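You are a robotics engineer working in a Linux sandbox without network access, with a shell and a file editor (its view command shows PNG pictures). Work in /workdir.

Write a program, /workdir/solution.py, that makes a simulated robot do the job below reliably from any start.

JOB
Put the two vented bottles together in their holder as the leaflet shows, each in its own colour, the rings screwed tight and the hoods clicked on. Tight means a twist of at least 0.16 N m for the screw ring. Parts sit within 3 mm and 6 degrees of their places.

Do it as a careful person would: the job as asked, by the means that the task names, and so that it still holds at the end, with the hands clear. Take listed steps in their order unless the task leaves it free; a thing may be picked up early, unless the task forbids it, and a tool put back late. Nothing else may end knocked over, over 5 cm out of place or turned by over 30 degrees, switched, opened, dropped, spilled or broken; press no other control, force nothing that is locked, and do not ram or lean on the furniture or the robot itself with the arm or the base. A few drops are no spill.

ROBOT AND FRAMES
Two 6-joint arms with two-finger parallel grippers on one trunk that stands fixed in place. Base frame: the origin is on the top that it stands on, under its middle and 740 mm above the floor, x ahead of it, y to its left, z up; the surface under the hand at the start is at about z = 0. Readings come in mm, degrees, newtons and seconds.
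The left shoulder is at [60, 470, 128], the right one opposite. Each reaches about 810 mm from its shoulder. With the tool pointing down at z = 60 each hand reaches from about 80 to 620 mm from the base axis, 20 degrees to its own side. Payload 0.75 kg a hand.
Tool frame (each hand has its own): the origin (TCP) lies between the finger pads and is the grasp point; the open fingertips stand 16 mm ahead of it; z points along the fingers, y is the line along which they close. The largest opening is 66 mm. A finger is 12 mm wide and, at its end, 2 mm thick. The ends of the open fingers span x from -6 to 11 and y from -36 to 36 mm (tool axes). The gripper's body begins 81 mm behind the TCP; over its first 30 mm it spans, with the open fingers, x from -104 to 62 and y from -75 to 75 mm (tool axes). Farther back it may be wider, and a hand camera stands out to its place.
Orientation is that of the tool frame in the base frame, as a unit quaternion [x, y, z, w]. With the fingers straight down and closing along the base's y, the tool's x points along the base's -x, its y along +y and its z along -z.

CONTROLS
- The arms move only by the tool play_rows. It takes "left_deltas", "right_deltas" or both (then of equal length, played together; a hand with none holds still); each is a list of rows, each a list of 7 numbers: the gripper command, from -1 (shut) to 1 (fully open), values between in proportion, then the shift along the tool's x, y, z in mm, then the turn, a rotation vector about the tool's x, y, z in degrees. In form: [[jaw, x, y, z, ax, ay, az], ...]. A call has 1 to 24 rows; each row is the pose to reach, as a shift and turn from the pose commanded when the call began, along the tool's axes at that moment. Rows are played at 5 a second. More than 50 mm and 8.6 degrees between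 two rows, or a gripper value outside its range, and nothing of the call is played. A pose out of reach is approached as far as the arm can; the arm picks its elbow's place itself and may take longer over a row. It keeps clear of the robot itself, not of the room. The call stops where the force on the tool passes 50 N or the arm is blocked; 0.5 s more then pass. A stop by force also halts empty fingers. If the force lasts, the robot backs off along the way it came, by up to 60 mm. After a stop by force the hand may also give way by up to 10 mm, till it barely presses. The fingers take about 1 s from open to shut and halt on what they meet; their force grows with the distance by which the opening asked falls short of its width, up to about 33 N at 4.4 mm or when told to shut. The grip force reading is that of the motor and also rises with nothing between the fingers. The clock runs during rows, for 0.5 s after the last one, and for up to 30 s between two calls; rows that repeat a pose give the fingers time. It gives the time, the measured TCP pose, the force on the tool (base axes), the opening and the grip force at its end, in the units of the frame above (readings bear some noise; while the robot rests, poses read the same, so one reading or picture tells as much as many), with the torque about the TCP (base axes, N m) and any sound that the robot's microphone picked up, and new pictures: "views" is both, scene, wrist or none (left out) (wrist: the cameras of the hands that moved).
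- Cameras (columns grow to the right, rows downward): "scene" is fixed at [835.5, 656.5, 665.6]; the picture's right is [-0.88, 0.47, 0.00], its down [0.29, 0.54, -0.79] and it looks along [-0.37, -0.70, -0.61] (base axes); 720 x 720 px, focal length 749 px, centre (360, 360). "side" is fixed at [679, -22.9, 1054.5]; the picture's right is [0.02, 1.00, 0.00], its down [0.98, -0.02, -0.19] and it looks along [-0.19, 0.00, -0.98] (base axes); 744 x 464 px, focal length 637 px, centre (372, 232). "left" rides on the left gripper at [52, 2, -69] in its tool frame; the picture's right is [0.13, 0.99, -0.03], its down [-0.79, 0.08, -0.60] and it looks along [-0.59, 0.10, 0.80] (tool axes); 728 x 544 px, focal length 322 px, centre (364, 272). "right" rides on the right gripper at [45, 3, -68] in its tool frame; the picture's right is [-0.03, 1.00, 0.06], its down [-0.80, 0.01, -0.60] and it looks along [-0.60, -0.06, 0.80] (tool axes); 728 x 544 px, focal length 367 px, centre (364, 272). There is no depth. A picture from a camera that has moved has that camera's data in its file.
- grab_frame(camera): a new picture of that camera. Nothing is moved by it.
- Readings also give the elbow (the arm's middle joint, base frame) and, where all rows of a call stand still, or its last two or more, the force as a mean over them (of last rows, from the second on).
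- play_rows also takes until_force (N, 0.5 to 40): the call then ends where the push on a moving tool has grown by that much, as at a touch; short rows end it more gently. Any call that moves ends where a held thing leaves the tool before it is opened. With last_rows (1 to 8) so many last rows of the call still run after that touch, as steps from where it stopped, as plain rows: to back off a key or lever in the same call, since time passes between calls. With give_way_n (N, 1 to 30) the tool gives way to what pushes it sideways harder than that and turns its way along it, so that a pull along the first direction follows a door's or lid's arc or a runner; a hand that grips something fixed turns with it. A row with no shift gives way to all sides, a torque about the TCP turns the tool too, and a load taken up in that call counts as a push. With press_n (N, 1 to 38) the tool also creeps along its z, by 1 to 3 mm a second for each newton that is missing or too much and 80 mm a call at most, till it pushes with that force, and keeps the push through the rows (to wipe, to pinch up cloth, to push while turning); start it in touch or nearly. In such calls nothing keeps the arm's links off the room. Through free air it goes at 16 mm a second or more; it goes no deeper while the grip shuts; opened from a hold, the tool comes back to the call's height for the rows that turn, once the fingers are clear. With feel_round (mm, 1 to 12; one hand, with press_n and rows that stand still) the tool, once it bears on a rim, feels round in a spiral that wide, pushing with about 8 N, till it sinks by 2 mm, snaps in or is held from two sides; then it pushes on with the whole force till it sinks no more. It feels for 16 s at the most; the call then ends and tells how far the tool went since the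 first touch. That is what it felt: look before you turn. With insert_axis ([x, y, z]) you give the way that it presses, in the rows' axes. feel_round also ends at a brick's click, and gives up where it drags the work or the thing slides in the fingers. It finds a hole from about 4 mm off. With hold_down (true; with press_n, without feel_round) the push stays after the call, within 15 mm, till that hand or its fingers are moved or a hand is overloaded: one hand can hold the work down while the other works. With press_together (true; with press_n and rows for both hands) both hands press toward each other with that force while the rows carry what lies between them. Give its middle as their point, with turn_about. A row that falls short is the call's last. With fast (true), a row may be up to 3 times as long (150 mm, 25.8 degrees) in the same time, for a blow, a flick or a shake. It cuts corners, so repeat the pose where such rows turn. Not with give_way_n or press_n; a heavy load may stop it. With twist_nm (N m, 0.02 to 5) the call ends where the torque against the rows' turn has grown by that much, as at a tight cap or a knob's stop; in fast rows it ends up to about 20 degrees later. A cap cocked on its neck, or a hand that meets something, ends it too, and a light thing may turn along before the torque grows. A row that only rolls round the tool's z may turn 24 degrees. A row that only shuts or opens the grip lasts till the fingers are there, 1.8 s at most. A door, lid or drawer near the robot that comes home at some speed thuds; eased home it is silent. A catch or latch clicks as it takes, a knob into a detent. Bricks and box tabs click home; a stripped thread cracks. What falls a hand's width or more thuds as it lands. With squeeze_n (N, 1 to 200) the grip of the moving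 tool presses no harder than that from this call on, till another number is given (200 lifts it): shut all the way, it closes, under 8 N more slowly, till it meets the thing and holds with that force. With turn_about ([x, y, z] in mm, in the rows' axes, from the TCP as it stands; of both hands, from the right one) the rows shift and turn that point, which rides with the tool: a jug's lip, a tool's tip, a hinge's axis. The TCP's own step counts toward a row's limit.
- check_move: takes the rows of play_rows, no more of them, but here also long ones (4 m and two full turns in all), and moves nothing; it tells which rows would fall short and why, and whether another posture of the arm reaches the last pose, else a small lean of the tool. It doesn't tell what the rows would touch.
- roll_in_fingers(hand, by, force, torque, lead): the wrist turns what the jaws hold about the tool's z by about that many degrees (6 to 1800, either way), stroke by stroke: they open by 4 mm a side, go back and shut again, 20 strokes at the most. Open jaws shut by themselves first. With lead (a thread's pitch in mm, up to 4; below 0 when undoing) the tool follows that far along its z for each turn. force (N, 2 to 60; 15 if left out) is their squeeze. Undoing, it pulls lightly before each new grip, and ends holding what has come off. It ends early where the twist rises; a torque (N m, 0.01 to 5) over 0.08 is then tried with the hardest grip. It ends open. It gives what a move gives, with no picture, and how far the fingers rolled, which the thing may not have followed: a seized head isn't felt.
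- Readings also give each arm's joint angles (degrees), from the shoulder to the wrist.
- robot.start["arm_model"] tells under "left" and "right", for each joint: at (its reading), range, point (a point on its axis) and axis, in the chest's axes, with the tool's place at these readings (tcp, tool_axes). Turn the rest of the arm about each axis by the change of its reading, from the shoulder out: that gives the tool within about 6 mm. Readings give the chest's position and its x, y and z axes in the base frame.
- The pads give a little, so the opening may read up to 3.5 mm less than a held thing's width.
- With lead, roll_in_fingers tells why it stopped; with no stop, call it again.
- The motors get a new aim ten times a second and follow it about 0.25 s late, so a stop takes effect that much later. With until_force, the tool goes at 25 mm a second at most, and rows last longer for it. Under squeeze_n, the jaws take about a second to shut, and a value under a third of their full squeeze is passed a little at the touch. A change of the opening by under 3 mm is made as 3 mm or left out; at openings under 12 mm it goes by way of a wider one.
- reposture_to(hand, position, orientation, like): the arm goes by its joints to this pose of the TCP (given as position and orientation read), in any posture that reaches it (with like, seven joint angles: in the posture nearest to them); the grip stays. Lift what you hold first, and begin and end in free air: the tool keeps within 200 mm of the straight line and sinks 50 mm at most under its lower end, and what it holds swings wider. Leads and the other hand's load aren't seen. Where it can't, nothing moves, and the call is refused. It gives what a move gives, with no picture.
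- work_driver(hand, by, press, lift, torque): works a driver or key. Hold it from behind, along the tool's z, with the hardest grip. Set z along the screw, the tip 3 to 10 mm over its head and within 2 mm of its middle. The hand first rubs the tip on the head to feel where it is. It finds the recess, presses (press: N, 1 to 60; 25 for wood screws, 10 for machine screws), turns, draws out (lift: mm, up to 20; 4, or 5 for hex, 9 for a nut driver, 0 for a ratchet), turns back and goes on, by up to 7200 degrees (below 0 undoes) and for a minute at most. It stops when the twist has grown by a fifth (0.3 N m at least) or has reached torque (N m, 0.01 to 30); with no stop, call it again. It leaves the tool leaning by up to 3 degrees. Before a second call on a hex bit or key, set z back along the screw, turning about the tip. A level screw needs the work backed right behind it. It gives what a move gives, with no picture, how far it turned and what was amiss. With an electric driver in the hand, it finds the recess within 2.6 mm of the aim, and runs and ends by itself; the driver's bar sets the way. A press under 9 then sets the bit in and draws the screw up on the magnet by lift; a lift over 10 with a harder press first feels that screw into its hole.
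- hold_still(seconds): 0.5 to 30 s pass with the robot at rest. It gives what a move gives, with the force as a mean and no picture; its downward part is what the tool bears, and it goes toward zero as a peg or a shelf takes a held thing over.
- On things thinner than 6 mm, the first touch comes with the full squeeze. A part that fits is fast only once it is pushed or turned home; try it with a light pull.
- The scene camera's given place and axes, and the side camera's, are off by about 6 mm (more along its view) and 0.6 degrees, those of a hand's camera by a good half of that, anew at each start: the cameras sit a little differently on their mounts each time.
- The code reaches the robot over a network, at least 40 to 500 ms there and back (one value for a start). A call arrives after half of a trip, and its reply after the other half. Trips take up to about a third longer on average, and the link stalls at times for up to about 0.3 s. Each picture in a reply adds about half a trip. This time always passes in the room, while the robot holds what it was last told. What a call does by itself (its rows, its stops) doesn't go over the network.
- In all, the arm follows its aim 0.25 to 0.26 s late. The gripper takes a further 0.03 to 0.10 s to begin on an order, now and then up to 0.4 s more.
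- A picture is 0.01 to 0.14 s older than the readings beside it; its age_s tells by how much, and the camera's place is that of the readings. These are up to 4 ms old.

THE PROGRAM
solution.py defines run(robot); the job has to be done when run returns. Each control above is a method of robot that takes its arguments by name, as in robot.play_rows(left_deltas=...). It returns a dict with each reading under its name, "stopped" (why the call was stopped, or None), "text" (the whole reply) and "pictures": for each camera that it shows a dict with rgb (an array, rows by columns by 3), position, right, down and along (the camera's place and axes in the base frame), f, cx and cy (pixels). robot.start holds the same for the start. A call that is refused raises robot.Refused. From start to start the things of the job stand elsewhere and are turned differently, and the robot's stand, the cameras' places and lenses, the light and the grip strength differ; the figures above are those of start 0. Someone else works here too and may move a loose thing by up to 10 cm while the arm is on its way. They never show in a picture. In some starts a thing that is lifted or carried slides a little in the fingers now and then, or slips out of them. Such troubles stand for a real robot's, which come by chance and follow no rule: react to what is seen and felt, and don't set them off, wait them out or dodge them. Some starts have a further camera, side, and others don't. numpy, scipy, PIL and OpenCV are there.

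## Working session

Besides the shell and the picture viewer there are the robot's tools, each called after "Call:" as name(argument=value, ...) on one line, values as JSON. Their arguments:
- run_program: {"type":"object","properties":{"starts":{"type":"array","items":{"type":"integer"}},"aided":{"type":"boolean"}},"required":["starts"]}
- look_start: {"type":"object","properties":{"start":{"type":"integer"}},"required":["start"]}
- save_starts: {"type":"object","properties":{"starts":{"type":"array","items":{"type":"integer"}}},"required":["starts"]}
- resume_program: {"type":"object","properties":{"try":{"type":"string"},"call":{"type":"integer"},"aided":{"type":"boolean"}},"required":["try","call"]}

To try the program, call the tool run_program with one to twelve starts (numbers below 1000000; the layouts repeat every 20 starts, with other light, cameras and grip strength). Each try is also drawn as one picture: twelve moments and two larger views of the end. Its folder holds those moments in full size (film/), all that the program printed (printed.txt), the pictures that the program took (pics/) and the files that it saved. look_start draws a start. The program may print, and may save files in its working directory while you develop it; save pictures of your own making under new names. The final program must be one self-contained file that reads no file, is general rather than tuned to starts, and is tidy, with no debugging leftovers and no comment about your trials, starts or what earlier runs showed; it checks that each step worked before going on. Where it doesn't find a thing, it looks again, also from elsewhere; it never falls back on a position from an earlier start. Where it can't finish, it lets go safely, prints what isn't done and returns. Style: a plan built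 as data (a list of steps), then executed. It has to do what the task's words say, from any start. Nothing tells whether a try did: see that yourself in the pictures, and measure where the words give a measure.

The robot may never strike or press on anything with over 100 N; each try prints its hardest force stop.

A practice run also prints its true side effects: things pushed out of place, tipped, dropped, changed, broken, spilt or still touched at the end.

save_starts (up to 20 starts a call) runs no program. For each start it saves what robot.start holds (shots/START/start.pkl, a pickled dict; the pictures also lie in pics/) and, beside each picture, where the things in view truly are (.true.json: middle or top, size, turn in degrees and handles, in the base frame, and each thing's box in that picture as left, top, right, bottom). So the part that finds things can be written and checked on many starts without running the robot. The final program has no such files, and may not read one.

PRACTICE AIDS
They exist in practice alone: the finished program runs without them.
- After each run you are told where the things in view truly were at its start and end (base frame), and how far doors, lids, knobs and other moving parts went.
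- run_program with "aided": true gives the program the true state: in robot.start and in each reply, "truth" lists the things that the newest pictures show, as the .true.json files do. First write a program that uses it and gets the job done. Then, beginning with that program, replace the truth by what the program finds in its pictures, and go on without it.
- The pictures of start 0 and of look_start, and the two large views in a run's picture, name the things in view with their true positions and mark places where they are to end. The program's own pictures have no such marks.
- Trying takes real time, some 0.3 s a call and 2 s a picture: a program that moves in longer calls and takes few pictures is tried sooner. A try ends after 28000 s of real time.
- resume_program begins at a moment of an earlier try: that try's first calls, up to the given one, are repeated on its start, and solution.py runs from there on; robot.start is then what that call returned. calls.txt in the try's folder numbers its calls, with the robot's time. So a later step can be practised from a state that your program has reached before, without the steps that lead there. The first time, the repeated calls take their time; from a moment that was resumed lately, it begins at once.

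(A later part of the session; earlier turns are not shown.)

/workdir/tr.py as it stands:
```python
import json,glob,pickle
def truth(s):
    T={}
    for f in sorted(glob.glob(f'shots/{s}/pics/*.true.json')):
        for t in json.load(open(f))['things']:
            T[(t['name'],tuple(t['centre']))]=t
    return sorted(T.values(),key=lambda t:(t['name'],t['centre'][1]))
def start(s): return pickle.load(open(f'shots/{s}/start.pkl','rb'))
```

View /workdir/v/a.png

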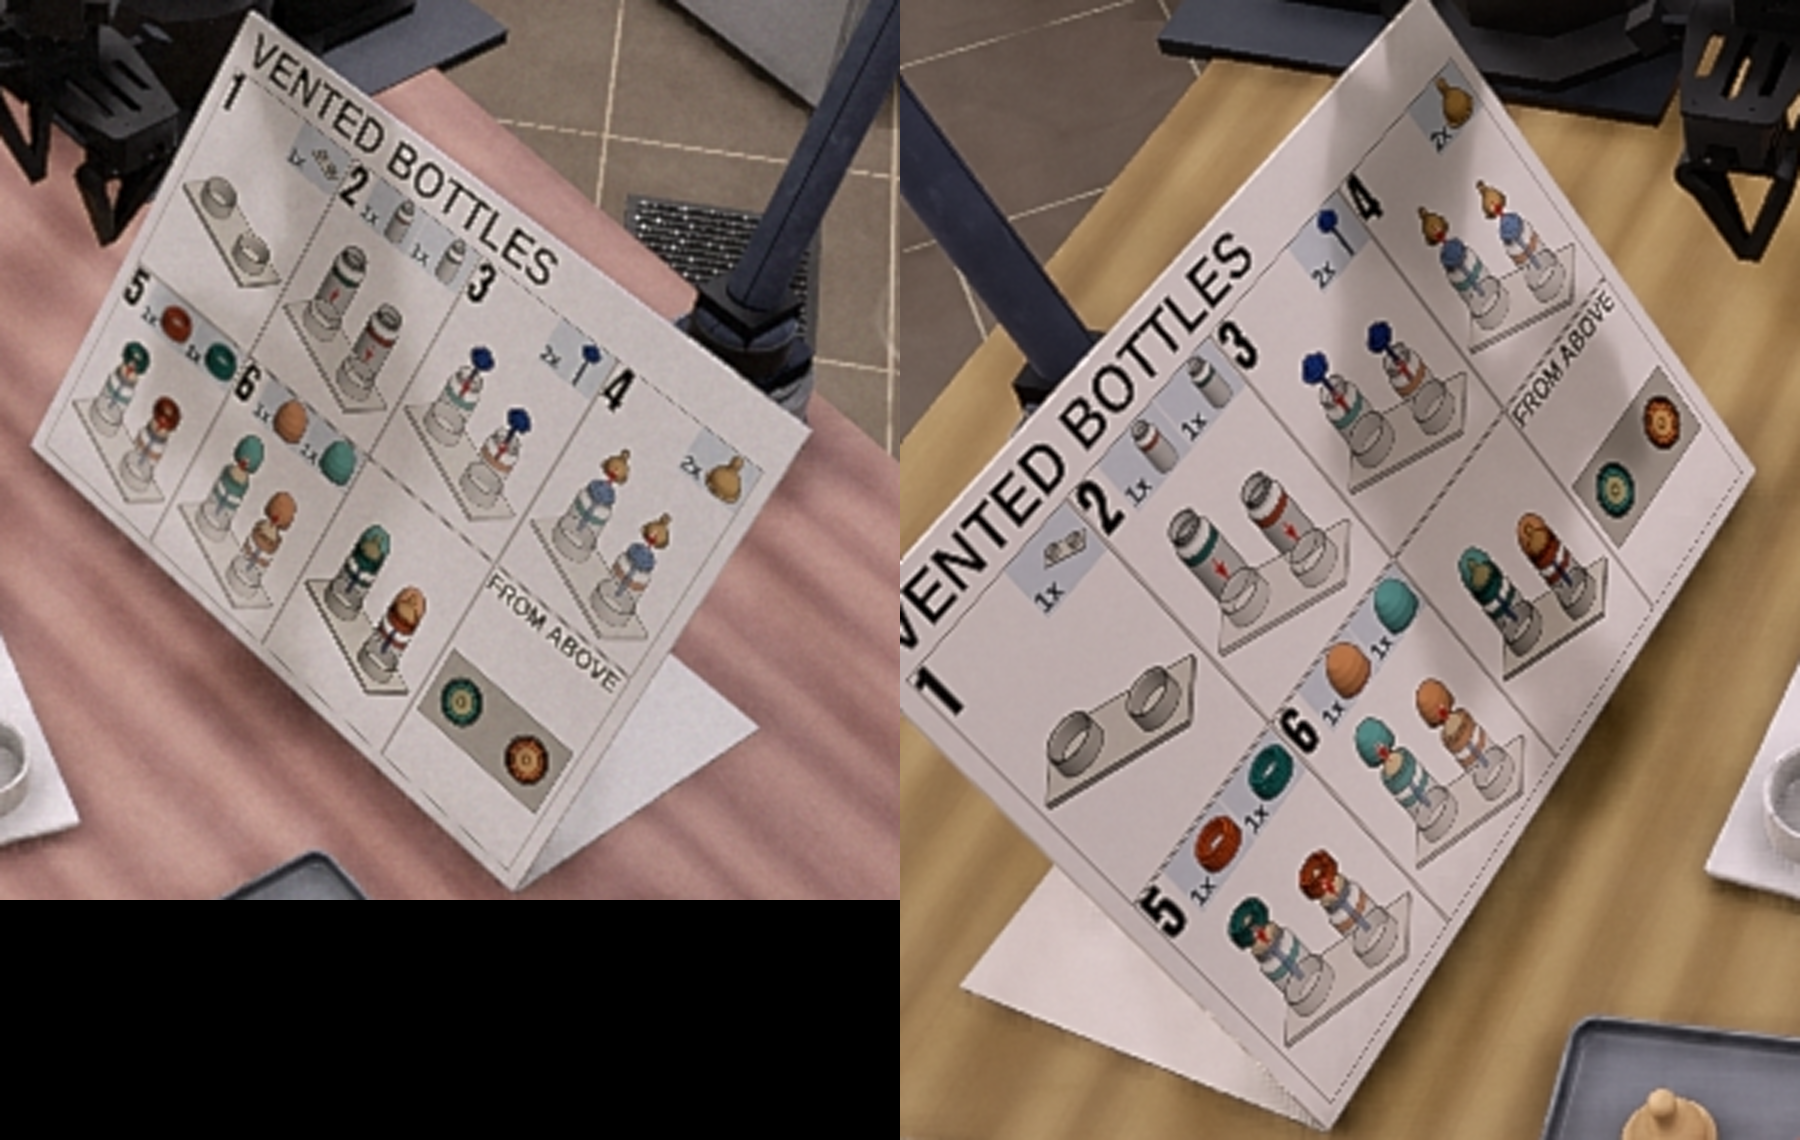

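```bash
cd /workdir; python3 -c "
from tr import *
import numpy as np
for s in range(20):
    h=[t for t in truth(s) if 'holder' in t['name']][0]
    c=np.array(h['centre'][:2]);a=np.radians(h['yaw']);u=np.array([np.cos(a),np.sin(a)]);u*=np.sign(u[1]);k=h['size'][0]/210
    L=c+u*52*k;R=c-u*52*k
    d=lambda p,y:round(np.hypot(p[0]-60,p[1]-y))
    print(s,'left well: L',d(L,470),'R',d(L,-470),'  right well: L',d(R,470),'R',d(R,-470))
"
cat > solution.py <<'E'
import numpy as np, time, os, pickle
from scipy.spatial.transform import Rotation as Ro
def run(robot):
    print(os.getcwd(), os.listdir('.'), [m for m in dir(robot) if not m.startswith('_')])
    def show(n,r):
        print('-----',n,time.time()-t0); print(r['text']); print([k for k in r], list(r.get('pictures',{})))
    t0=time.time()
    show('still',robot.play_rows(left_deltas=[[1,0,0,0,0,0,0]]))
    show('check',robot.check_move(left_deltas=[[1,-500,0,0,0,0,0]]))
    show('check',robot.check_move(left_deltas=[[1,0,0,0,0,0,0]]))
    show('repo',robot.reposture_to(hand='left',position=[400,280,220],orientation=[0,1,0,0]))
    show('grab',robot.grab_frame(camera='left'))
    show('move',robot.play_rows(left_deltas=[[1,0,0,20,0,0,0],[1,0,0,40,0,0,0]],views='wrist'))
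    show('hold',robot.hold_still(seconds=1))
    show('shut',robot.play_rows(left_deltas=[[-1,0,0,0,0,0,0]],views='wrist'))
E
```

```text
0 left well: L 541 R 620   right well: L 627 R 538
1 left well: L 557 R 574   right well: L 645 R 504
2 left well: L 569 R 632   right well: L 639 R 550
3 left well: L 582 R 593   right well: L 658 R 513
4 left well: L 539 R 654   right well: L 627 R 575
5 left well: L 699 R 653   right well: L 751 R 569
6 left well: L 591 R 589   right well: L 669 R 508
7 left well: L 595 R 569   right well: L 679 R 497
8 left well: L 608 R 574   right well: L 683 R 497
9 left well: L 598 R 653   right well: L 684 R 583
10 left well: L 572 R 640   right well: L 654 R 565
11 left well: L 541 R 634   right well: L 621 R 554
12 left well: L 621 R 635   right well: L 712 R 589
13 left well: L 610 R 620   right well: L 688 R 539
14 left well: L 615 R 690   right well: L 677 R 603
15 left well: L 632 R 611   right well: L 721 R 566
16 left well: L 575 R 633   right well: L 659 R 562
17 left well: L 516 R 680   right well: L 595 R 606
18 left well: L 513 R 679   right well: L 597 R 595
19 left well: L 607 R 597   right well: L 694 R 521
```

Call:
run_program(starts=[0], aided=true)

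```text
start 0: the program ran to its end; ended at 8 s after 8 calls; force stops 0; side effects: none; picture: runs/002_start0/film.png
truly, at the start (base frame, mm): twin bottle holder middle [401.0, -3.0, 16.0], turned 92.0 degrees; vented bottle middle [432.0, -402.0, 53.0], turned 85.0 degrees; vent tube middle [399.0, -286.0, 47.0], turned -90.0 degrees; latex teat middle [416.0, -212.0, 24.0], turned -33.0 degrees; vented bottle middle [375.0, 376.0, 53.0], turned -94.0 degrees; vent tube middle [392.0, 269.0, 47.0], turned 108.0 degrees; latex teat middle [369.0, 196.0, 24.0], turned 92.0 degrees; screw ring middle [490.0, -233.0, 14.0], turned -124.0 degrees; bottle hood middle [483.0, -333.0, 24.0], turned 113.0 degrees; screw ring middle [471.0, 233.0, 14.0], turned -98.0 degrees; bottle hood middle [469.0, 374.0, 24.0], turned 67.0 degrees; leaflet middle [185.0, 54.0, 132.0], turned 89.0 degrees; bottle parts tray middle [411.0, 283.0, 24.0], turned 92.0 degrees; bottle parts tray middle [460.0, -300.0, 24.0], turned 95.0 degrees
truly, at the end (base frame, mm): twin bottle holder middle [401.0, -3.0, 16.0], turned 92.0 degrees; vented bottle middle [432.0, -402.0, 53.0], turned 85.0 degrees; vent tube middle [399.0, -286.0, 47.0], turned -90.0 degrees; latex teat middle [416.0, -212.0, 24.0], turned -33.0 degrees; vented bottle middle [375.0, 376.0, 53.0], turned -94.0 degrees; vent tube middle [392.0, 269.0, 47.0], turned 108.0 degrees; latex teat middle [369.0, 196.0, 24.0], turned 92.0 degrees; screw ring middle [490.0, -233.0, 14.0], turned -124.0 degrees; bottle hood middle [483.0, -333.0, 24.0], turned 113.0 degrees; screw ring middle [471.0, 233.0, 14.0], turned -98.0 degrees; bottle hood middle [469.0, 374.0, 24.0], turned 67.0 degrees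; bottle parts tray middle [411.0, 283.0, 24.0], turned 92.0 degrees; leaflet middle [185.0, 54.0, 132.0], turned 89.0 degrees; bottle parts tray middle [460.0, -300.0, 24.0], turned 95.0 degrees
9
left_position: [399.5, 279.0, 177.7]
left_orientation: [0.001, 1.0, 0.003, -0.005]
left_wrist_force: [0.5, -1.6, 1.8]
left_mean force: [0.73, -0.77, 2.6]
left_ft_torque: [0.05, 0.05, 0.06]
left_width: 66.1
left_grasp_force: 0.0
left_joint angles: [29.4, 6.8, 0.0, 91.2, 0.0, 82.8, 29.2]
left_elbow: [141.9, 424.2, 419.1]
right_position: [339.1, -87.8, 208.9]
right_orientation: [-0.005, 1.0, -0.008, -0.009]
right_wrist_force: [2.7, 3.7, 2.7]
right_mean force: [3.03, 4.02, 2.33]
right_ft_torque: [-0.08, 0.03, 0.01]
right_width: 66.1
right_grasp_force: 0.1
right_joint angles: [53.7, 24.8, 0.0, 58.9, 0.3, 97.7, 53.2]
right_elbow: [166.1, -324.9, 375.0]
chest position: [0.0, -0.1, 128.0]
chest axes: [[1.0, 0.0, 0.0], [0.0, 1.0, 0.0], [0.0, 0.0, 1.0]]
['stopped', 'text', 't', 'left_position', 'left_orientation', 'left_wrist_force', 'left_mean force', 'left_ft_torque', 'left_width', 'left_grasp_force', 'left_joint angles', 'left_elbow', 'right_position', 'right_orientation', 'right_wrist_force', 'right_mean force', 'right_ft_torque', 'right_width', 'right_grasp_force', 'right_joint angles', 'right_elbow', 'chest position', 'chest axes', 'truth', 'pictures'] []
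----- shut 9.798588991165161
t: 7.6
left_position: [399.3, 279.2, 176.6]
left_orientation: [0.001, 1.0, 0.004, -0.006]
left_wrist_force: [1.2, -0.7, 2.3]
left_mean force: [0.79, -0.72, 2.26]
left_ft_torque: [-0.01, 0.04, 0.03]
left_width: 0.0
left_grasp_force: 25.8
left_joint angles: [29.4, 6.9, 0.0, 91.2, 0.0, 82.7, 29.2]
left_elbow: [143.2, 423.1, 419.0]
right_position: [339.1, -87.8, 208.9]
right_orientation: [-0.005, 1.0, -0.008, -0.009]
right_wrist_force: [3.0, 4.4, 2.8]
right_mean force: [2.82, 4.11, 2.44]
right_ft_torque: [-0.04, 0.0, -0.01]
right_width: 66.1
right_grasp_force: 0.0
right_joint angles: [53.7, 24.8, 0.0, 58.9, 0.3, 97.7, 53.2]
right_elbow: [166.1, -324.9, 375.0]
left joints allow a turn about the tool's z of: [200.0, -140.0]
chest position: [0.0, -0.1, 128.0]
chest axes: [[1.0, 0.0, 0.0], [0.0, 1.0, 0.0], [0.0, 0.0, 1.0]]
['stopped', 'text', 't', 'left_position', 'left_orientation', 'left_wrist_force', 'left_mean force', 'left_ft_torque', 'left_width', 'left_grasp_force', 'left_joint angles', 'left_elbow', 'right_position', 'right_orientation', 'right_wrist_force', 'right_mean force', 'right_ft_torque', 'right_width', 'right_grasp_force', 'right_joint angles', 'right_elbow', "left joints allow a turn about the tool's z of", 'chest position', 'chest axes', 'truth', 'pictures'] ['left']
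```

```bash
cd /workdir; ls -R runs | head -50; cat runs/002_start0/calls.txt | cut -c1-200; grep -v "^right_\|^chest\|^\['stopped', 'text', 't'" runs/002_start0/printed.txt | cut -c1-420 | head -70
```

```text
runs:
002_start0

runs/002_start0:
calls.txt
film
film.png
pics
printed.txt
solution.py

runs/002_start0/film:
00_0s.png
01_0s.png
02_0s.png
03_6s.png
04_6s.png
05_6s.png
06_6s.png
07_6s.png
08_6s.png
09_8s.png
10_8s.png
11_8s.png

runs/002_start0/pics:
000_left.json
000_left.png
000_right.json
000_right.png
000_scene.json
000_scene.png
000_side.json
000_side.png
005_left.json
005_left.png
006_left.json
006_left.png
009_left.json
009_left.png
1 0.9 s play_rows
2 1.1 s check_move
3 1.3 s check_move
4 2.6 s reposture_to
5 2.9 s grab_frame
6 4.1 s play_rows
7 5.9 s hold_still
8 7.6 s play_rows
/workdir/runs/002_start0 ['.link', 'solution.py', 'printed.txt', 'pics'] ['Refused', 'start']
----- still 0.8229897022247314
t: 0.9
left_position: [298.2, 191.2, 260.9]
left_orientation: [0.001, 1.0, 0.008, -0.007]
left_wrist_force: [-0.5, 0.9, -0.2]
left_mean force: [-0.27, 0.37, -0.44]
left_ft_torque: [-0.02, -0.07, 0.05]
left_width: 66.1
left_grasp_force: 0.1
left_joint angles: [49.4, 2.6, 0.0, 80.6, 0.1, 98.1, 49.3]
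left_elbow: [107.0, 414.9, 424.8]
left joints allow a turn about the tool's z of: [220.0, -120.0]
----- check 1.150780439376831
left hand would fall short: row 1 (row 1: joint 5 at its end (1 is at the shoulder); short by 321.0 mm and 0.0 degrees; no clear posture reaches the last pose from here)
['stopped', 'text', 'left hand would fall short', 'truth', 'pictures'] []
----- check 1.3831100463867188
every row is in reach
['stopped', 'text', 'every row is in reach', 'truth', 'pictures'] []
----- repo 2.7643275260925293
t: 2.6
left_position: [399.4, 279.1, 217.6]
left_orientation: [0.0, 1.0, 0.004, -0.005]
left_wrist_force: [0.9, -1.7, 3.4]
left_ft_torque: [0.08, 0.03, 0.1]
left_width: 66.1
left_grasp_force: 0.0
left_joint angles: [29.3, 6.2, 0.0, 84.2, 0.0, 90.3, 29.3]
left_elbow: [140.1, 425.1, 420.1]
----- grab 3.7203612327575684
taken
['stopped', 'text', 'taken', 'truth', 'pictures'] ['left']
----- move 5.6247475147247314
t: 4.1
left_position: [399.5, 279.0, 178.1]
left_orientation: [0.001, 1.0, 0.004, -0.005]
left_wrist_force: [0.1, -0.3, 2.5]
left_ft_torque: [0.05, 0.0, 0.06]
left_width: 66.1
left_grasp_force: 0.0
left_joint angles: [29.4, 6.8, 0.0, 91.1, 0.0, 82.9, 29.2]
left_elbow: [141.9, 424.2, 419.1]
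left joints allow a turn about the tool's z of: [200.0, -140.0]
----- hold 7.12013840675354
t: 5.9
left_position: [399.5, 279.0, 177.7]
left_orientation: [0.001, 1.0, 0.003, -0.005]
left_wrist_force: [0.5, -1.6, 1.8]
left_mean force: [0.73, -0.77, 2.6]
left_ft_torque: [0.05, 0.05, 0.06]
left_width: 66.1
left_grasp_force: 0.0
left_joint angles: [29.4, 6.8, 0.0, 91.2, 0.0, 82.8, 29.2]
left_elbow: [141.9, 424.2, 419.1]
----- shut 9.798588991165161
t: 7.6
left_position: [399.3, 279.2, 176.6]
left_orientation: [0.001, 1.0, 0.004, -0.006]
left_wrist_force: [1.2, -0.7, 2.3]
left_mean force: [0.79, -0.72, 2.26]
left_ft_torque: [-0.01, 0.04, 0.03]
left_width: 0.0
left_grasp_force: 25.8
left_joint angles: [29.4, 6.9, 0.0, 91.2, 0.0, 82.7, 29.2]
left_elbow: [143.2, 423.1, 419.0]
left joints allow a turn about the tool's z of: [200.0, -140.0]
```

```bash
cd /workdir
python3 -c "
import cv2,numpy as np
a=[cv2.imread(f'runs/002_start0/pics/{n}_left.png') for n in ('006','009')]
cv2.imwrite('v/a.png',np.hstack(a))"
```

```text
(no output)
```

View /workdir/v/a.png

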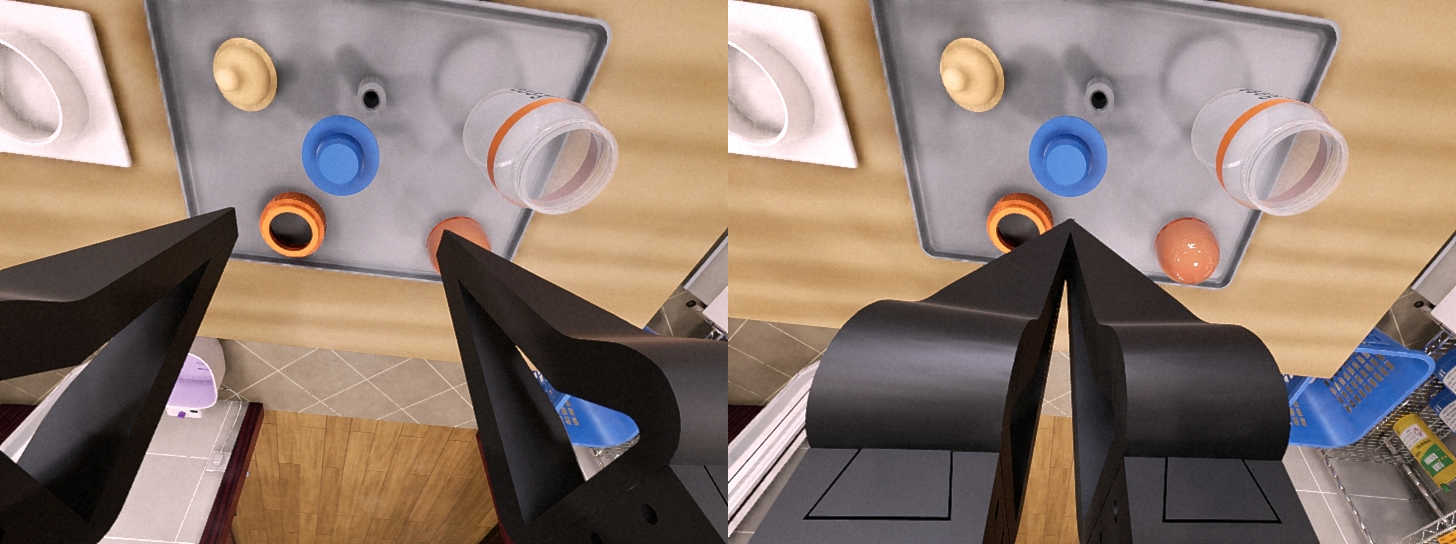

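```bash
cd /workdir; mkdir -p dev; cat > dev/lib0.py <<'E'
import numpy as np, pickle, time
from scipy.spatial.transform import Rotation as Ro
def unit(v):
    v=np.asarray(v,float); return v/np.linalg.norm(v)
def rot(axis,deg): return Ro.from_rotvec(unit(axis)*np.radians(deg)).as_matrix()
def T(R,p):
    M=np.eye(4); M[:3,:3]=R; M[:3,3]=p; return M
def inv(M): return T(M[:3,:3].T,-M[:3,:3].T@M[:3,3])
def rv(R): return np.degrees(Ro.from_matrix(R).as_rotvec())
DOWN=np.diag([-1.,1,-1])
Z=np.array([0,0,1.])
def aim(yaw,tilt=0,roll=0):
    """fingers lean `tilt` from straight down toward heading `yaw`"""
    return rot(Z,yaw)@rot([0,1,0],-tilt)@DOWN@rot(Z,roll)
class Arm:
    def __init__(s,robot,side,log):
        s.r=robot; s.side=side; s.log=log; s.jaw=1.0
        s.last=robot.start; s.cmd=s.read()
    def read(s,r=None):
        r=r or s.last
        return T(Ro.from_quat(r[s.side+'_orientation']).as_matrix(),r[s.side+'_position'])
    def call(s,name,**k):
        r=getattr(s.r,name)(**k)
        if s.side+'_position' in r: s.last=r
        s.log.append((name,k,s.side,{a:b for a,b in r.items()}))
        return r
    def repo(s,M,like=None):
        k={} if like is None else dict(like=[float(x) for x in like])
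        r=s.call('reposture_to',hand=s.side,position=M[:3,3].tolist(),orientation=Ro.from_matrix(M[:3,:3]).as_quat().tolist(),**k)
        s.cmd=M.copy(); return r
    def rows(s,M,step=30,turn=7,rest=0):
        D=inv(s.cmd)@M; d=D[:3,3]; w=rv(D[:3,:3])
        n=int(max(1,np.ceil(np.linalg.norm(d)/step),np.ceil(np.linalg.norm(w)/turn)))
        return n,d,w
    def go(s,M,step=30,turn=7,rest=0,**k):
        while True:
            n,d,w=s.rows(M,step,turn)
            m=min(n,24-rest)
            rows=[[s.jaw,*(d*i/n).tolist(),*(w*i/n).tolist()] for i in range(1,m+1)]
            kk=dict(k)
            if m==n: rows+=[rows[-1]]*rest
            else: kk.pop('views',None)
            r=s.call('play_rows',**{s.side+'_deltas':rows},**kk)
            s.cmd=s.cmd@T(Ro.from_rotvec(np.radians(w*m/n)).as_matrix(),d*m/n)
            if r['stopped']: print('STOP',r['stopped']); s.cmd=s.read()
            if m==n or r['stopped']: return r
    def grip(s,j,n=1,**k):
        s.jaw=j; return s.call('play_rows',**{s.side+'_deltas':[[j,0,0,0,0,0,0]]*n},**k)
E
cat > dev/e1.py <<'E'
def run(robot):
    log=[('start',{},None,robot.start)]
    tr=robot.start['truth']
    print(type(tr), list(tr) if isinstance(tr,dict) else len(tr))
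    things=tr if isinstance(tr,list) else tr['things']
    A={s:Arm(robot,s,log) for s in ('left','right')}
    hold=np.array([t['centre'] for t in things if 'holder' in t['name']][0])
    try:
      for s,a in A.items():
        sg=1 if s=='left' else -1
        a.go(T(DOWN,[a.cmd[0,3],a.cmd[1,3],300])); a.repo(T(DOWN,[350,sg*470,300]))
      for s,a in A.items():
        sg=1 if s=='left' else -1
        c=np.mean([t['centre'] for t in things if t['centre'][1]*sg>100 and t['name'] in('latex teat','screw ring','vented bottle')],axis=0)
        P=[]
        for dx,dy,z,yaw,tilt in [(0,0,280,0,0),(0,0,200,0,0),(60,50,200,0,0),(60,-50,200,0,0),(0,0,200,45,0),(0,0,200,90,0),(0,0,200,-45,0),(0,0,200,-90,0),(0,0,200,-150,0),(-50,20,200,-25,25),(-90,40,180,-25,45),(70,-30,200,-25,-20),(20,0,140,-25,0)]:
            P.append(T(aim(yaw*sg,tilt),[c[0]+dx,c[1]+dy*sg,z]))
        w=hold+[0,52*sg,0]; sh=np.array([60,470*sg,0]); u=unit((w-sh)*[1,1,0]); yaw=np.degrees(np.arctan2(u[1],u[0]))
        for back,z,tilt,roll in [(100,250,0,0),(100,150,0,0),(50,150,20,0),(30,100,20,0),(30,100,30,0),(30,100,30,90*sg),(30,100,30,170*sg),(60,130,45,170*sg),(60,150,60,170*sg),(60,200,30,90*sg),(100,250,0,0)]:
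            P.append(T(aim(yaw,tilt,roll),[*(w-u*back)[:2],z]))
        for M in P:
            r=a.go(M,rest=2,views='wrist')
            E=a.read(); print(s,M[:3,3].round(),'err',(E[:3,3]-M[:3,3]).round(1),rv(E[:3,:3]@M[:3,:3].T).round(1),r[s+'_joint angles'],r[s+'_wrist_force'],r['t'])
        a.go(T(DOWN,[350,sg*470,300]),views='both')
    finally:
        pickle.dump(log,open('log.pkl','wb'))
E
cat dev/lib0.py dev/e1.py > solution.py
```

```text
(no output)
```

Call:
run_program(starts=[0,5,10], aided=true)

```text
start 0: the program ran to its end; ended at 136 s after 54 calls; force stops 0; side effects: none; picture: runs/003_start0/film.png
truly, at the start (base frame, mm): twin bottle holder middle [401.0, -3.0, 16.0], turned 92.0 degrees; vented bottle middle [432.0, -402.0, 53.0], turned 85.0 degrees; vent tube middle [399.0, -286.0, 47.0], turned -90.0 degrees; latex teat middle [416.0, -212.0, 24.0], turned -33.0 degrees; vented bottle middle [375.0, 376.0, 53.0], turned -94.0 degrees; vent tube middle [392.0, 269.0, 47.0], turned 108.0 degrees; latex teat middle [369.0, 196.0, 24.0], turned 92.0 degrees; screw ring middle [490.0, -233.0, 14.0], turned -124.0 degrees; bottle hood middle [483.0, -333.0, 24.0], turned 113.0 degrees; screw ring middle [471.0, 233.0, 14.0], turned -98.0 degrees; bottle hood middle [469.0, 374.0, 24.0], turned 67.0 degrees; leaflet middle [185.0, 54.0, 132.0], turned 89.0 degrees; bottle parts tray middle [411.0, 283.0, 24.0], turned 92.0 degrees; bottle parts tray middle [460.0, -300.0, 24.0], turned 95.0 degrees
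truly, at the end (base frame, mm): twin bottle holder middle [401.0, -3.0, 16.0], turned 92.0 degrees; vented bottle middle [432.0, -402.0, 53.0], turned 85.0 degrees; vent tube middle [399.0, -286.0, 47.0], turned -90.0 degrees; latex teat middle [416.0, -212.0, 24.0], turned -33.0 degrees; vented bottle middle [375.0, 376.0, 53.0], turned -94.0 degrees; vent tube middle [392.0, 269.0, 47.0], turned 108.0 degrees; latex teat middle [369.0, 196.0, 24.0], turned 92.0 degrees; screw ring middle [490.0, -233.0, 14.0], turned -124.0 degrees; bottle hood middle [483.0, -333.0, 24.0], turned 113.0 degrees; screw ring middle [471.0, 233.0, 14.0], turned -98.0 degrees; bottle hood middle [469.0, 374.0, 24.0], turned 67.0 degrees; leaflet middle [185.0, 54.0, 132.0], turned 89.0 degrees; bottle parts tray middle [411.0, 283.0, 24.0], turned 92.0 degrees; bottle parts tray middle [460.0, -300.0, 24.0], turned 95.0 degrees
1.8] 78.3
right [ 446. -282.  200.] err [  0.    1.8 -13.3] [-0.6  1.6  0.5] [26.1, 15.2, 0.0, 77.7, 0.2, 88.7, 115.5] [4.8, 2.4, 0.8] 80.9
right [ 446. -282.  200.] err [ -1.    1.  -13.2] [-0.7  1.8 -0.2] [26.1, 15.2, 0.0, 77.7, 0.1, 89.1, -18.8] [0.3, 1.1, -2.4] 86.2
right [ 446. -282.  200.] err [ -0.6   0.8 -13.3] [-0.7  1.7 -0.2] [26.1, 15.2, 0.0, 77.7, 0.0, 89.0, -63.8] [3.0, 0.9, -0.9] 88.8
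right [ 446. -282.  200.] err [ -0.2   0.9 -13.1] [-0.8  1.6 -0. ] [26.1, 15.2, 0.0, 77.7, 0.0, 88.8, -124.0] [5.1, 3.1, 1.6] 91.8
right [ 396. -302.  200.] err [ 0.7 -0.7 -8.5] [-0.6  1.2  0.1] [26.8, -10.9, 0.0, 112.3, -0.9, 55.1, 2.0] [4.3, 2.1, 0.8] 96.9
right [ 356. -322.  180.] err [-1.9 -0.4 -6. ] [-0.4  1.3  0.2] [27.5, -28.6, 0.0, 138.3, -3.2, 26.6, 4.6] [2.9, 2.7, 1.4] 98.8
right [ 516. -252.  200.] err [-15.   -3.   -9.8] [ 1.4 -3.3  0.2] [25.9, 48.4, 0.0, 22.3, 0.1, 125.7, 0.7] [-9.6, -3.8, -4.4] 101.6
right [ 466. -282.  140.] err [ -9.2  -1.7 -20.6] [ 1.5 -2.8  0.2] [25.1, 15.7, 0.0, 90.2, 0.1, 71.0, -0.3] [7.4, 4.5, 0.7] 103.6
right [ 338. -132.  250.] err [-19.3 -11.3 -23.1] [ 0.8 -3.6 -0. ] [52.8, 9.2, 0.0, 78.6, -2.3, 89.5, 2.0] [-4.3, -5.3, -4.3] 106.4
right [ 338. -132.  150.] err [-11.1  -1.8 -15.2] [ 1.6 -4.2  0.4] [52.7, 12.8, 0.0, 91.4, -2.4, 72.0, 2.2] [0.8, 0.6, 1.9] 108.5
right [369. -94. 150.] err [-12.4  -2.8 -22.7] [ 0.7 -3.   0.3] [52.5, 11.4, 0.0, 97.8, -3.3, 48.4, 2.9] [2.0, 4.8, -0.8] 110.3
right [382. -78. 100.] err [-10.1  -4.3 -16.7] [ 0.8 -3.2  0.2] [52.1, 17.9, 0.0, 97.3, -3.4, 42.2, 3.0] [-4.8, -6.0, -0.3] 112.0
right [382. -78. 100.] err [ -6.5  -1.5 -21.4] [ 0.2 -3.3  0.5] [52.1, 15.6, 0.0, 105.3, -5.7, 27.1, 4.7] [4.6, 5.8, -1.7] 113.6
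right [382. -78. 100.] err [ -7.9  -3.6 -22.5] [ 0.5 -3.  -0.2] [52.1, 15.2, 0.0, 106.1, -5.9, 26.5, -84.3] [2.0, 3.8, -1.9] 117.4
right [382. -78. 100.] err [ -7.9  -3.2 -22.3] [ 0.6 -3.1 -0. ] [52.1, 15.2, 0.0, 106.1, -5.8, 26.4, -164.7] [2.3, 4.9, -1.7] 121.0
right [ 363. -101.  130.] err [ -6.5  -5.5 -21.2] [ 0.7 -3.8 -0.1] [52.0, 4.1, 0.0, 122.9, -29.8, 5.8, -141.2] [4.0, 5.0, -1.4] 122.9
right [ 363. -101.  150.] err [ -9.   -3.3 -35. ] [-8.2  4.3  0.2] [52.0, 3.3, 0.0, 124.4, -55.5, 2.4, -115.4] [2.9, 4.9, -1.6] 124.3
right [ 363. -101.  200.] err [-10.3   0.5 -34.7] [-8.   3.8  0.4] [52.7, 8.9, 0.0, 93.5, -3.2, 56.3, -87.6] [-4.8, -5.7, -1.1] 128.3
right [ 338. -132.  250.] err [ -5.    9.  -28.3] [-8.   3.8  0.3] [52.6, 23.3, 0.0, 59.2, -2.0, 106.2, 1.3] [-5.7, -6.7, -3.3] 132.3

start 5: the program ran to its end; ended at 135 s after 54 calls; force stops 0; side effects: none; picture: runs/003_start5/film.png
truly, at the start (base frame, mm): twin bottle holder middle [530.0, -80.0, 13.0], turned -108.0 degrees; vented bottle middle [433.0, -452.0, 49.0], turned -117.0 degrees; vent tube middle [453.0, -375.0, 43.0], turned -16.0 degrees; latex teat middle [468.0, -276.0, 21.0], turned -21.0 degrees; vented bottle middle [514.0, 326.0, 49.0], turned 118.0 degrees; vent tube middle [435.0, 250.0, 15.0], turned -122.0 degrees; latex teat middle [477.0, 168.0, 21.0], turned 87.0 degrees; screw ring middle [558.0, 213.0, 12.0], turned -29.0 degrees; bottle hood middle [578.0, 279.0, 21.0], turned 109.0 degrees; screw ring middle [547.0, -308.0, 12.0], turned -91.0 degrees; bottle hood middle [535.0, -422.0, 21.0], turned 109.0 degrees; leaflet middle [264.0, -14.0, 131.0], turned 92.0 degrees; bottle parts tray middle [504.0, -361.0, 21.0], turned 85.0 degrees
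truly, at the end (base frame, mm): twin bottle holder middle [530.0, -80.0, 13.0], turned -108.0 degrees; vented bottle middle [433.0, -452.0, 49.0], turned -117.0 degrees; vent tube middle [453.0, -375.0, 43.0], turned -16.0 degrees; latex teat middle [468.0, -276.0, 21.0], turned -21.0 degrees; vented bottle middle [514.0, 326.0, 49.0], turned 118.0 degrees; vent tube middle [435.0, 250.0, 15.0], turned -122.0 degrees; latex teat middle [477.0, 168.0, 21.0], turned 87.0 degrees; screw ring middle [558.0, 213.0, 12.0], turned -29.0 degrees; bottle hood middle [578.0, 279.0, 21.0], turned 109.0 degrees; screw ring middle [547.0, -308.0, 12.0], turned -91.0 degrees; bottle hood middle [535.0, -422.0, 21.0], turned 109.0 degrees; leaflet middle [261.0, -15.0, 131.0], turned 93.0 degrees; bottle parts tray middle [524.0, 247.0, 21.0], turned 87.0 degrees; bottle parts tray middle [504.0, -361.0, 21.0], turned 85.0 degrees
t [ 483. -345.  200.] err [ -0.3   1.8 -13.4] [-0.5  1.9  0.6] [16.6, 17.7, 0.0, 74.1, 0.1, 90.1, 105.9] [6.3, 2.0, 1.8] 81.0
right [ 483. -345.  200.] err [ -0.1   1.8 -13.3] [-0.4  1.8  0.1] [16.6, 17.7, 0.0, 74.1, 0.1, 90.1, -28.5] [1.1, 1.3, -0.7] 86.3
right [ 483. -345.  200.] err [ -0.2   1.8 -13.3] [-0.4  1.9 -0.2] [16.6, 17.7, 0.0, 74.1, 0.1, 90.1, -73.3] [1.9, 0.9, 0.4] 88.9
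right [ 483. -345.  200.] err [ -0.3   1.8 -13.3] [-0.4  1.9 -0. ] [16.6, 17.7, 0.0, 74.1, 0.1, 90.1, -133.3] [2.6, 1.4, 0.5] 91.9
right [ 433. -365.  200.] err [ 0.6 -2.7 -9.1] [-0.5  1.5 -0.1] [12.7, -8.4, 0.0, 109.8, 6.0, 55.9, -14.5] [5.0, 0.5, 2.5] 96.9
right [ 393. -385.  180.] err [-1.2  2.3 -5.1] [-0.2  1.   0.5] [7.4, -24.9, 0.0, 135.7, 26.4, 29.4, -36.5] [5.1, 1.1, 0.4] 98.8
right [ 553. -315.  200.] err [-14.3  -9.7 -14.1] [ 2.4 -4.8 -0.1] [17.5, 50.7, 0.0, 18.3, -2.0, 125.6, -8.4] [5.8, 1.7, 1.0] 101.7
right [ 503. -345.  140.] err [-16.4  -4.7 -26.9] [ 2.1 -3.3  0.2] [15.2, 16.6, 0.0, 90.2, 1.2, 69.6, -10.4] [0.7, 0.7, -2.5] 103.7
right [ 449. -190.  250.] err [-23.6 -11.4 -17.5] [ 1.8 -4.7 -0. ] [36.9, 15.6, 0.0, 68.6, -1.4, 91.0, 1.1] [-3.9, -3.6, -2.1] 106.3
right [ 449. -190.  150.] err [-13.1  -3.9 -10.8] [ 2.5 -5.5  0.2] [36.8, 18.3, 0.0, 82.5, -1.4, 73.4, 1.2] [1.0, 1.2, 2.1] 108.3
right [ 489. -161.  150.] err [-13.6  -4.6 -17.4] [ 1.4 -4.2  0.4] [36.8, 17.0, 0.0, 89.0, -2.1, 49.9, 1.4] [5.6, 4.6, 1.6] 110.2
right [ 506. -150.  100.] err [-13.5  -3.7  -9.7] [ 1.7 -4.6  0.5] [36.8, 23.2, 0.0, 88.1, -2.1, 44.2, 1.4] [-3.9, -2.6, -0.1] 111.8
right [ 506. -150.  100.] err [-10.6  -1.4 -16.1] [ 1.8 -4.   0.5] [36.7, 20.6, 0.0, 97.0, -2.6, 28.2, 2.2] [5.8, 5.6, -1.0] 113.4
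right [ 506. -150.  100.] err [-10.5  -2.9 -17. ] [ 1.4 -4.1  0.2] [36.7, 20.5, 0.0, 97.2, -3.4, 28.1, -87.2] [3.0, 2.7, -1.6] 117.2
right [ 506. -150.  100.] err [-10.1  -2.8 -16.1] [ 1.8 -4.3 -0.2] [36.7, 20.4, 0.0, 97.4, -3.3, 27.7, -166.7] [4.7, 3.8, -1.3] 120.8
right [ 481. -167.  130.] err [-10.   -4.5 -16. ] [ 1.5 -4.6 -0.1] [36.6, 9.7, 0.0, 114.9, -16.3, 6.0, -154.3] [4.5, 4.7, -1.4] 122.7
right [ 481. -167.  150.] err [-12.1  -2.7 -32.4] [-5.4  5.4  0.5] [36.6, 9.0, 0.0, 116.8, -28.6, 1.9, -142.2] [5.9, 4.6, -0.7] 124.0
right [ 481. -167.  200.] err [-12.   -1.3 -29. ] [-5.1  4.8  0.6] [37.0, 14.8, 0.0, 84.5, -1.7, 57.6, -89.1] [-6.0, -3.8, -2.2] 127.8
right [ 449. -190.  250.] err [ -5.6   4.7 -23. ] [-5.3  4.8  0.8] [37.1, 32.5, 0.0, 42.7, -1.4, 111.8, 0.2] [-9.3, -7.3, -6.2] 131.8

start 10: the program ran to its end; ended at 145 s after 54 calls; force stops 0; side effects: none; picture: runs/003_start10/film.png
truly, at the start (base frame, mm): twin bottle holder middle [444.0, -7.0, 9.0], turned 93.0 degrees; vented bottle middle [385.0, 364.0, 46.0], turned -100.0 degrees; vent tube middle [490.0, -316.0, 39.0], turned 72.0 degrees; latex teat middle [473.0, -231.0, 17.0], turned -144.0 degrees; vented bottle middle [478.0, -381.0, 46.0], turned -124.0 degrees; vent tube middle [568.0, 320.0, 7.0], turned 179.0 degrees; latex teat middle [409.0, 194.0, 17.0], turned 93.0 degrees; screw ring middle [548.0, -225.0, 8.0], turned 140.0 degrees; bottle hood middle [465.0, 326.0, 17.0], turned -172.0 degrees; screw ring middle [486.0, 230.0, 8.0], turned 168.0 degrees; bottle hood middle [556.0, -317.0, 17.0], turned -152.0 degrees; leaflet middle [216.0, 17.0, 126.0], turned 100.0 degrees; bottle parts tray middle [526.0, -292.0, 18.0], turned 103.0 degrees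; bottle parts tray middle [449.0, 279.0, 18.0], turned 93.0 degrees
truly, at the end (base frame, mm): twin bottle holder middle [444.0, -7.0, 9.0], turned 93.0 degrees; vented bottle middle [385.0, 364.0, 46.0], turned -100.0 degrees; vent tube middle [490.0, -316.0, 39.0], turned 72.0 degrees; latex teat middle [473.0, -231.0, 17.0], turned -144.0 degrees; vented bottle middle [478.0, -381.0, 46.0], turned -124.0 degrees; vent tube middle [568.0, 320.0, 7.0], turned 179.0 degrees; latex teat middle [409.0, 194.0, 17.0], turned 93.0 degrees; screw ring middle [548.0, -225.0, 8.0], turned 140.0 degrees; bottle hood middle [465.0, 326.0, 17.0], turned -172.0 degrees; screw ring middle [486.0, 230.0, 8.0], turned 168.0 degrees; bottle hood middle [556.0, -317.0, 17.0], turned -152.0 degrees; bottle parts tray middle [449.0, 279.0, 18.0], turned 93.0 degrees; bottle parts tray middle [526.0, -292.0, 18.0], turned 103.0 degrees
 200.] err [ -1.5 -30.7 -15.8] [-0.7  1.9  0.6] [20.1, 23.4, 0.0, 65.9, 0.0, 92.8, 109.5] [3.2, 1.9, -0.2] 90.0
right [ 500. -279.  200.] err [ -2.3 -31.3 -15.8] [-0.8  2.2 -0.2] [20.0, 23.4, 0.0, 65.9, 0.0, 93.1, -24.8] [-0.4, 0.3, -1.5] 95.3
right [ 500. -279.  200.] err [ -1.4 -30.9 -16.1] [-0.6  1.9 -0.2] [20.0, 23.4, 0.0, 65.9, 0.0, 92.8, -69.9] [2.9, 1.9, 0.6] 97.9
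right [ 500. -279.  200.] err [ -1.3 -31.4 -16.6] [-0.7  1.8 -0. ] [20.0, 23.4, 0.0, 66.0, -0.1, 92.6, -129.9] [6.4, 3.1, 1.2] 101.0
right [ 450. -299.  200.] err [ -0.4 -34.5 -11.8] [-0.6  1.4  0.4] [17.9, -3.7, 0.0, 105.2, 3.7, 55.4, -8.9] [6.1, 1.6, 1.3] 106.1
right [ 410. -319.  180.] err [ -1.1 -30.7  -9.2] [-0.2  1.4  0. ] [15.1, -19.6, 0.0, 132.1, 17.2, 25.4, -22.6] [5.1, 3.2, 0.7] 107.9
right [ 570. -249.  200.] err [-28.8 -47.  -14.4] [ 4.4 -8.9 -0.1] [20.1, 48.0, 0.0, 22.9, -0.8, 119.2, -5.2] [-8.9, -3.3, -3.4] 110.6
right [ 520. -279.  140.] err [-18.4 -37.2 -29.1] [ 4.1 -8.5  0.1] [18.7, 17.7, 0.0, 89.3, 1.2, 63.7, -6.8] [6.5, 3.0, -0.8] 112.7
right [ 376. -132.  250.] err [-36.1 -52.2 -45.8] [ 3.1 -8.8  0.3] [47.9, 2.4, 0.0, 92.2, -4.6, 77.4, 1.3] [1.4, -0.6, -2.4] 115.6
right [ 376. -132.  150.] err [-19.8 -37.7 -31.2] [ 4.3 -9.9  0.7] [47.5, 8.7, 0.0, 100.9, -5.0, 60.7, 1.9] [0.1, -0.8, 2.6] 117.6
right [410. -96. 150.] err [-21.8 -39.8 -31.4] [ 3.5 -9.   0.3] [47.2, 7.8, 0.0, 106.5, -6.3, 37.3, 3.1] [2.6, 4.0, -0.9] 119.5
right [424. -81. 100.] err [-16.3 -36.8 -23.2] [ 3.6 -9.1  0.4] [46.9, 15.6, 0.0, 104.3, -6.9, 31.4, 3.7] [-3.6, -5.4, -0.1] 121.2
right [424. -81. 100.] err [-13.9 -35.7 -30.3] [ 3.2 -8.8  0.6] [46.5, 14.2, 0.0, 112.3, -11.2, 15.3, 7.6] [5.6, 5.1, -1.9] 122.8
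right [424. -81. 100.] err [-14.2 -36.9 -29.6] [ 3.5 -8.9  0.2] [46.4, 14.0, 0.0, 112.7, -11.6, 14.9, -81.7] [2.9, 3.9, -1.8] 126.7
right [424. -81. 100.] err [-12.2 -39.2 -26.5] [ 3.5 -9.1  0.1] [46.1, 13.6, 0.0, 112.6, -11.1, 15.2, -162.5] [0.7, 0.5, -1.3] 130.4
right [ 403. -103.  130.] err [ -5.6 -28.7 -43.3] [-1.1 -4.4 -0.1] [46.0, 8.3, 0.0, 122.0, -42.5, 3.3, -131.0] [4.4, 4.3, -1.9] 131.9
right [ 403. -103.  150.] err [ -6.6 -27.9 -63.1] [-11.8   5.4  -0.1] [45.9, 8.3, 0.0, 122.3, -46.6, 2.3, -127.4] [3.5, 4.4, -1.1] 133.1
right [ 403. -103.  200.] err [ -4.8 -20.7 -60.3] [-11.6   5.    0. ] [47.4, 14.2, 0.0, 90.3, -4.8, 57.5, -88.8] [-1.7, -3.6, -1.1] 136.9
right [ 376. -132.  250.] err [ -0.4  -8.5 -52.7] [-11.4   4.8   0.1] [48.0, 29.1, 0.0, 54.9, -4.3, 107.7, 0.0] [-7.1, -7.0, -2.7] 141.0
```

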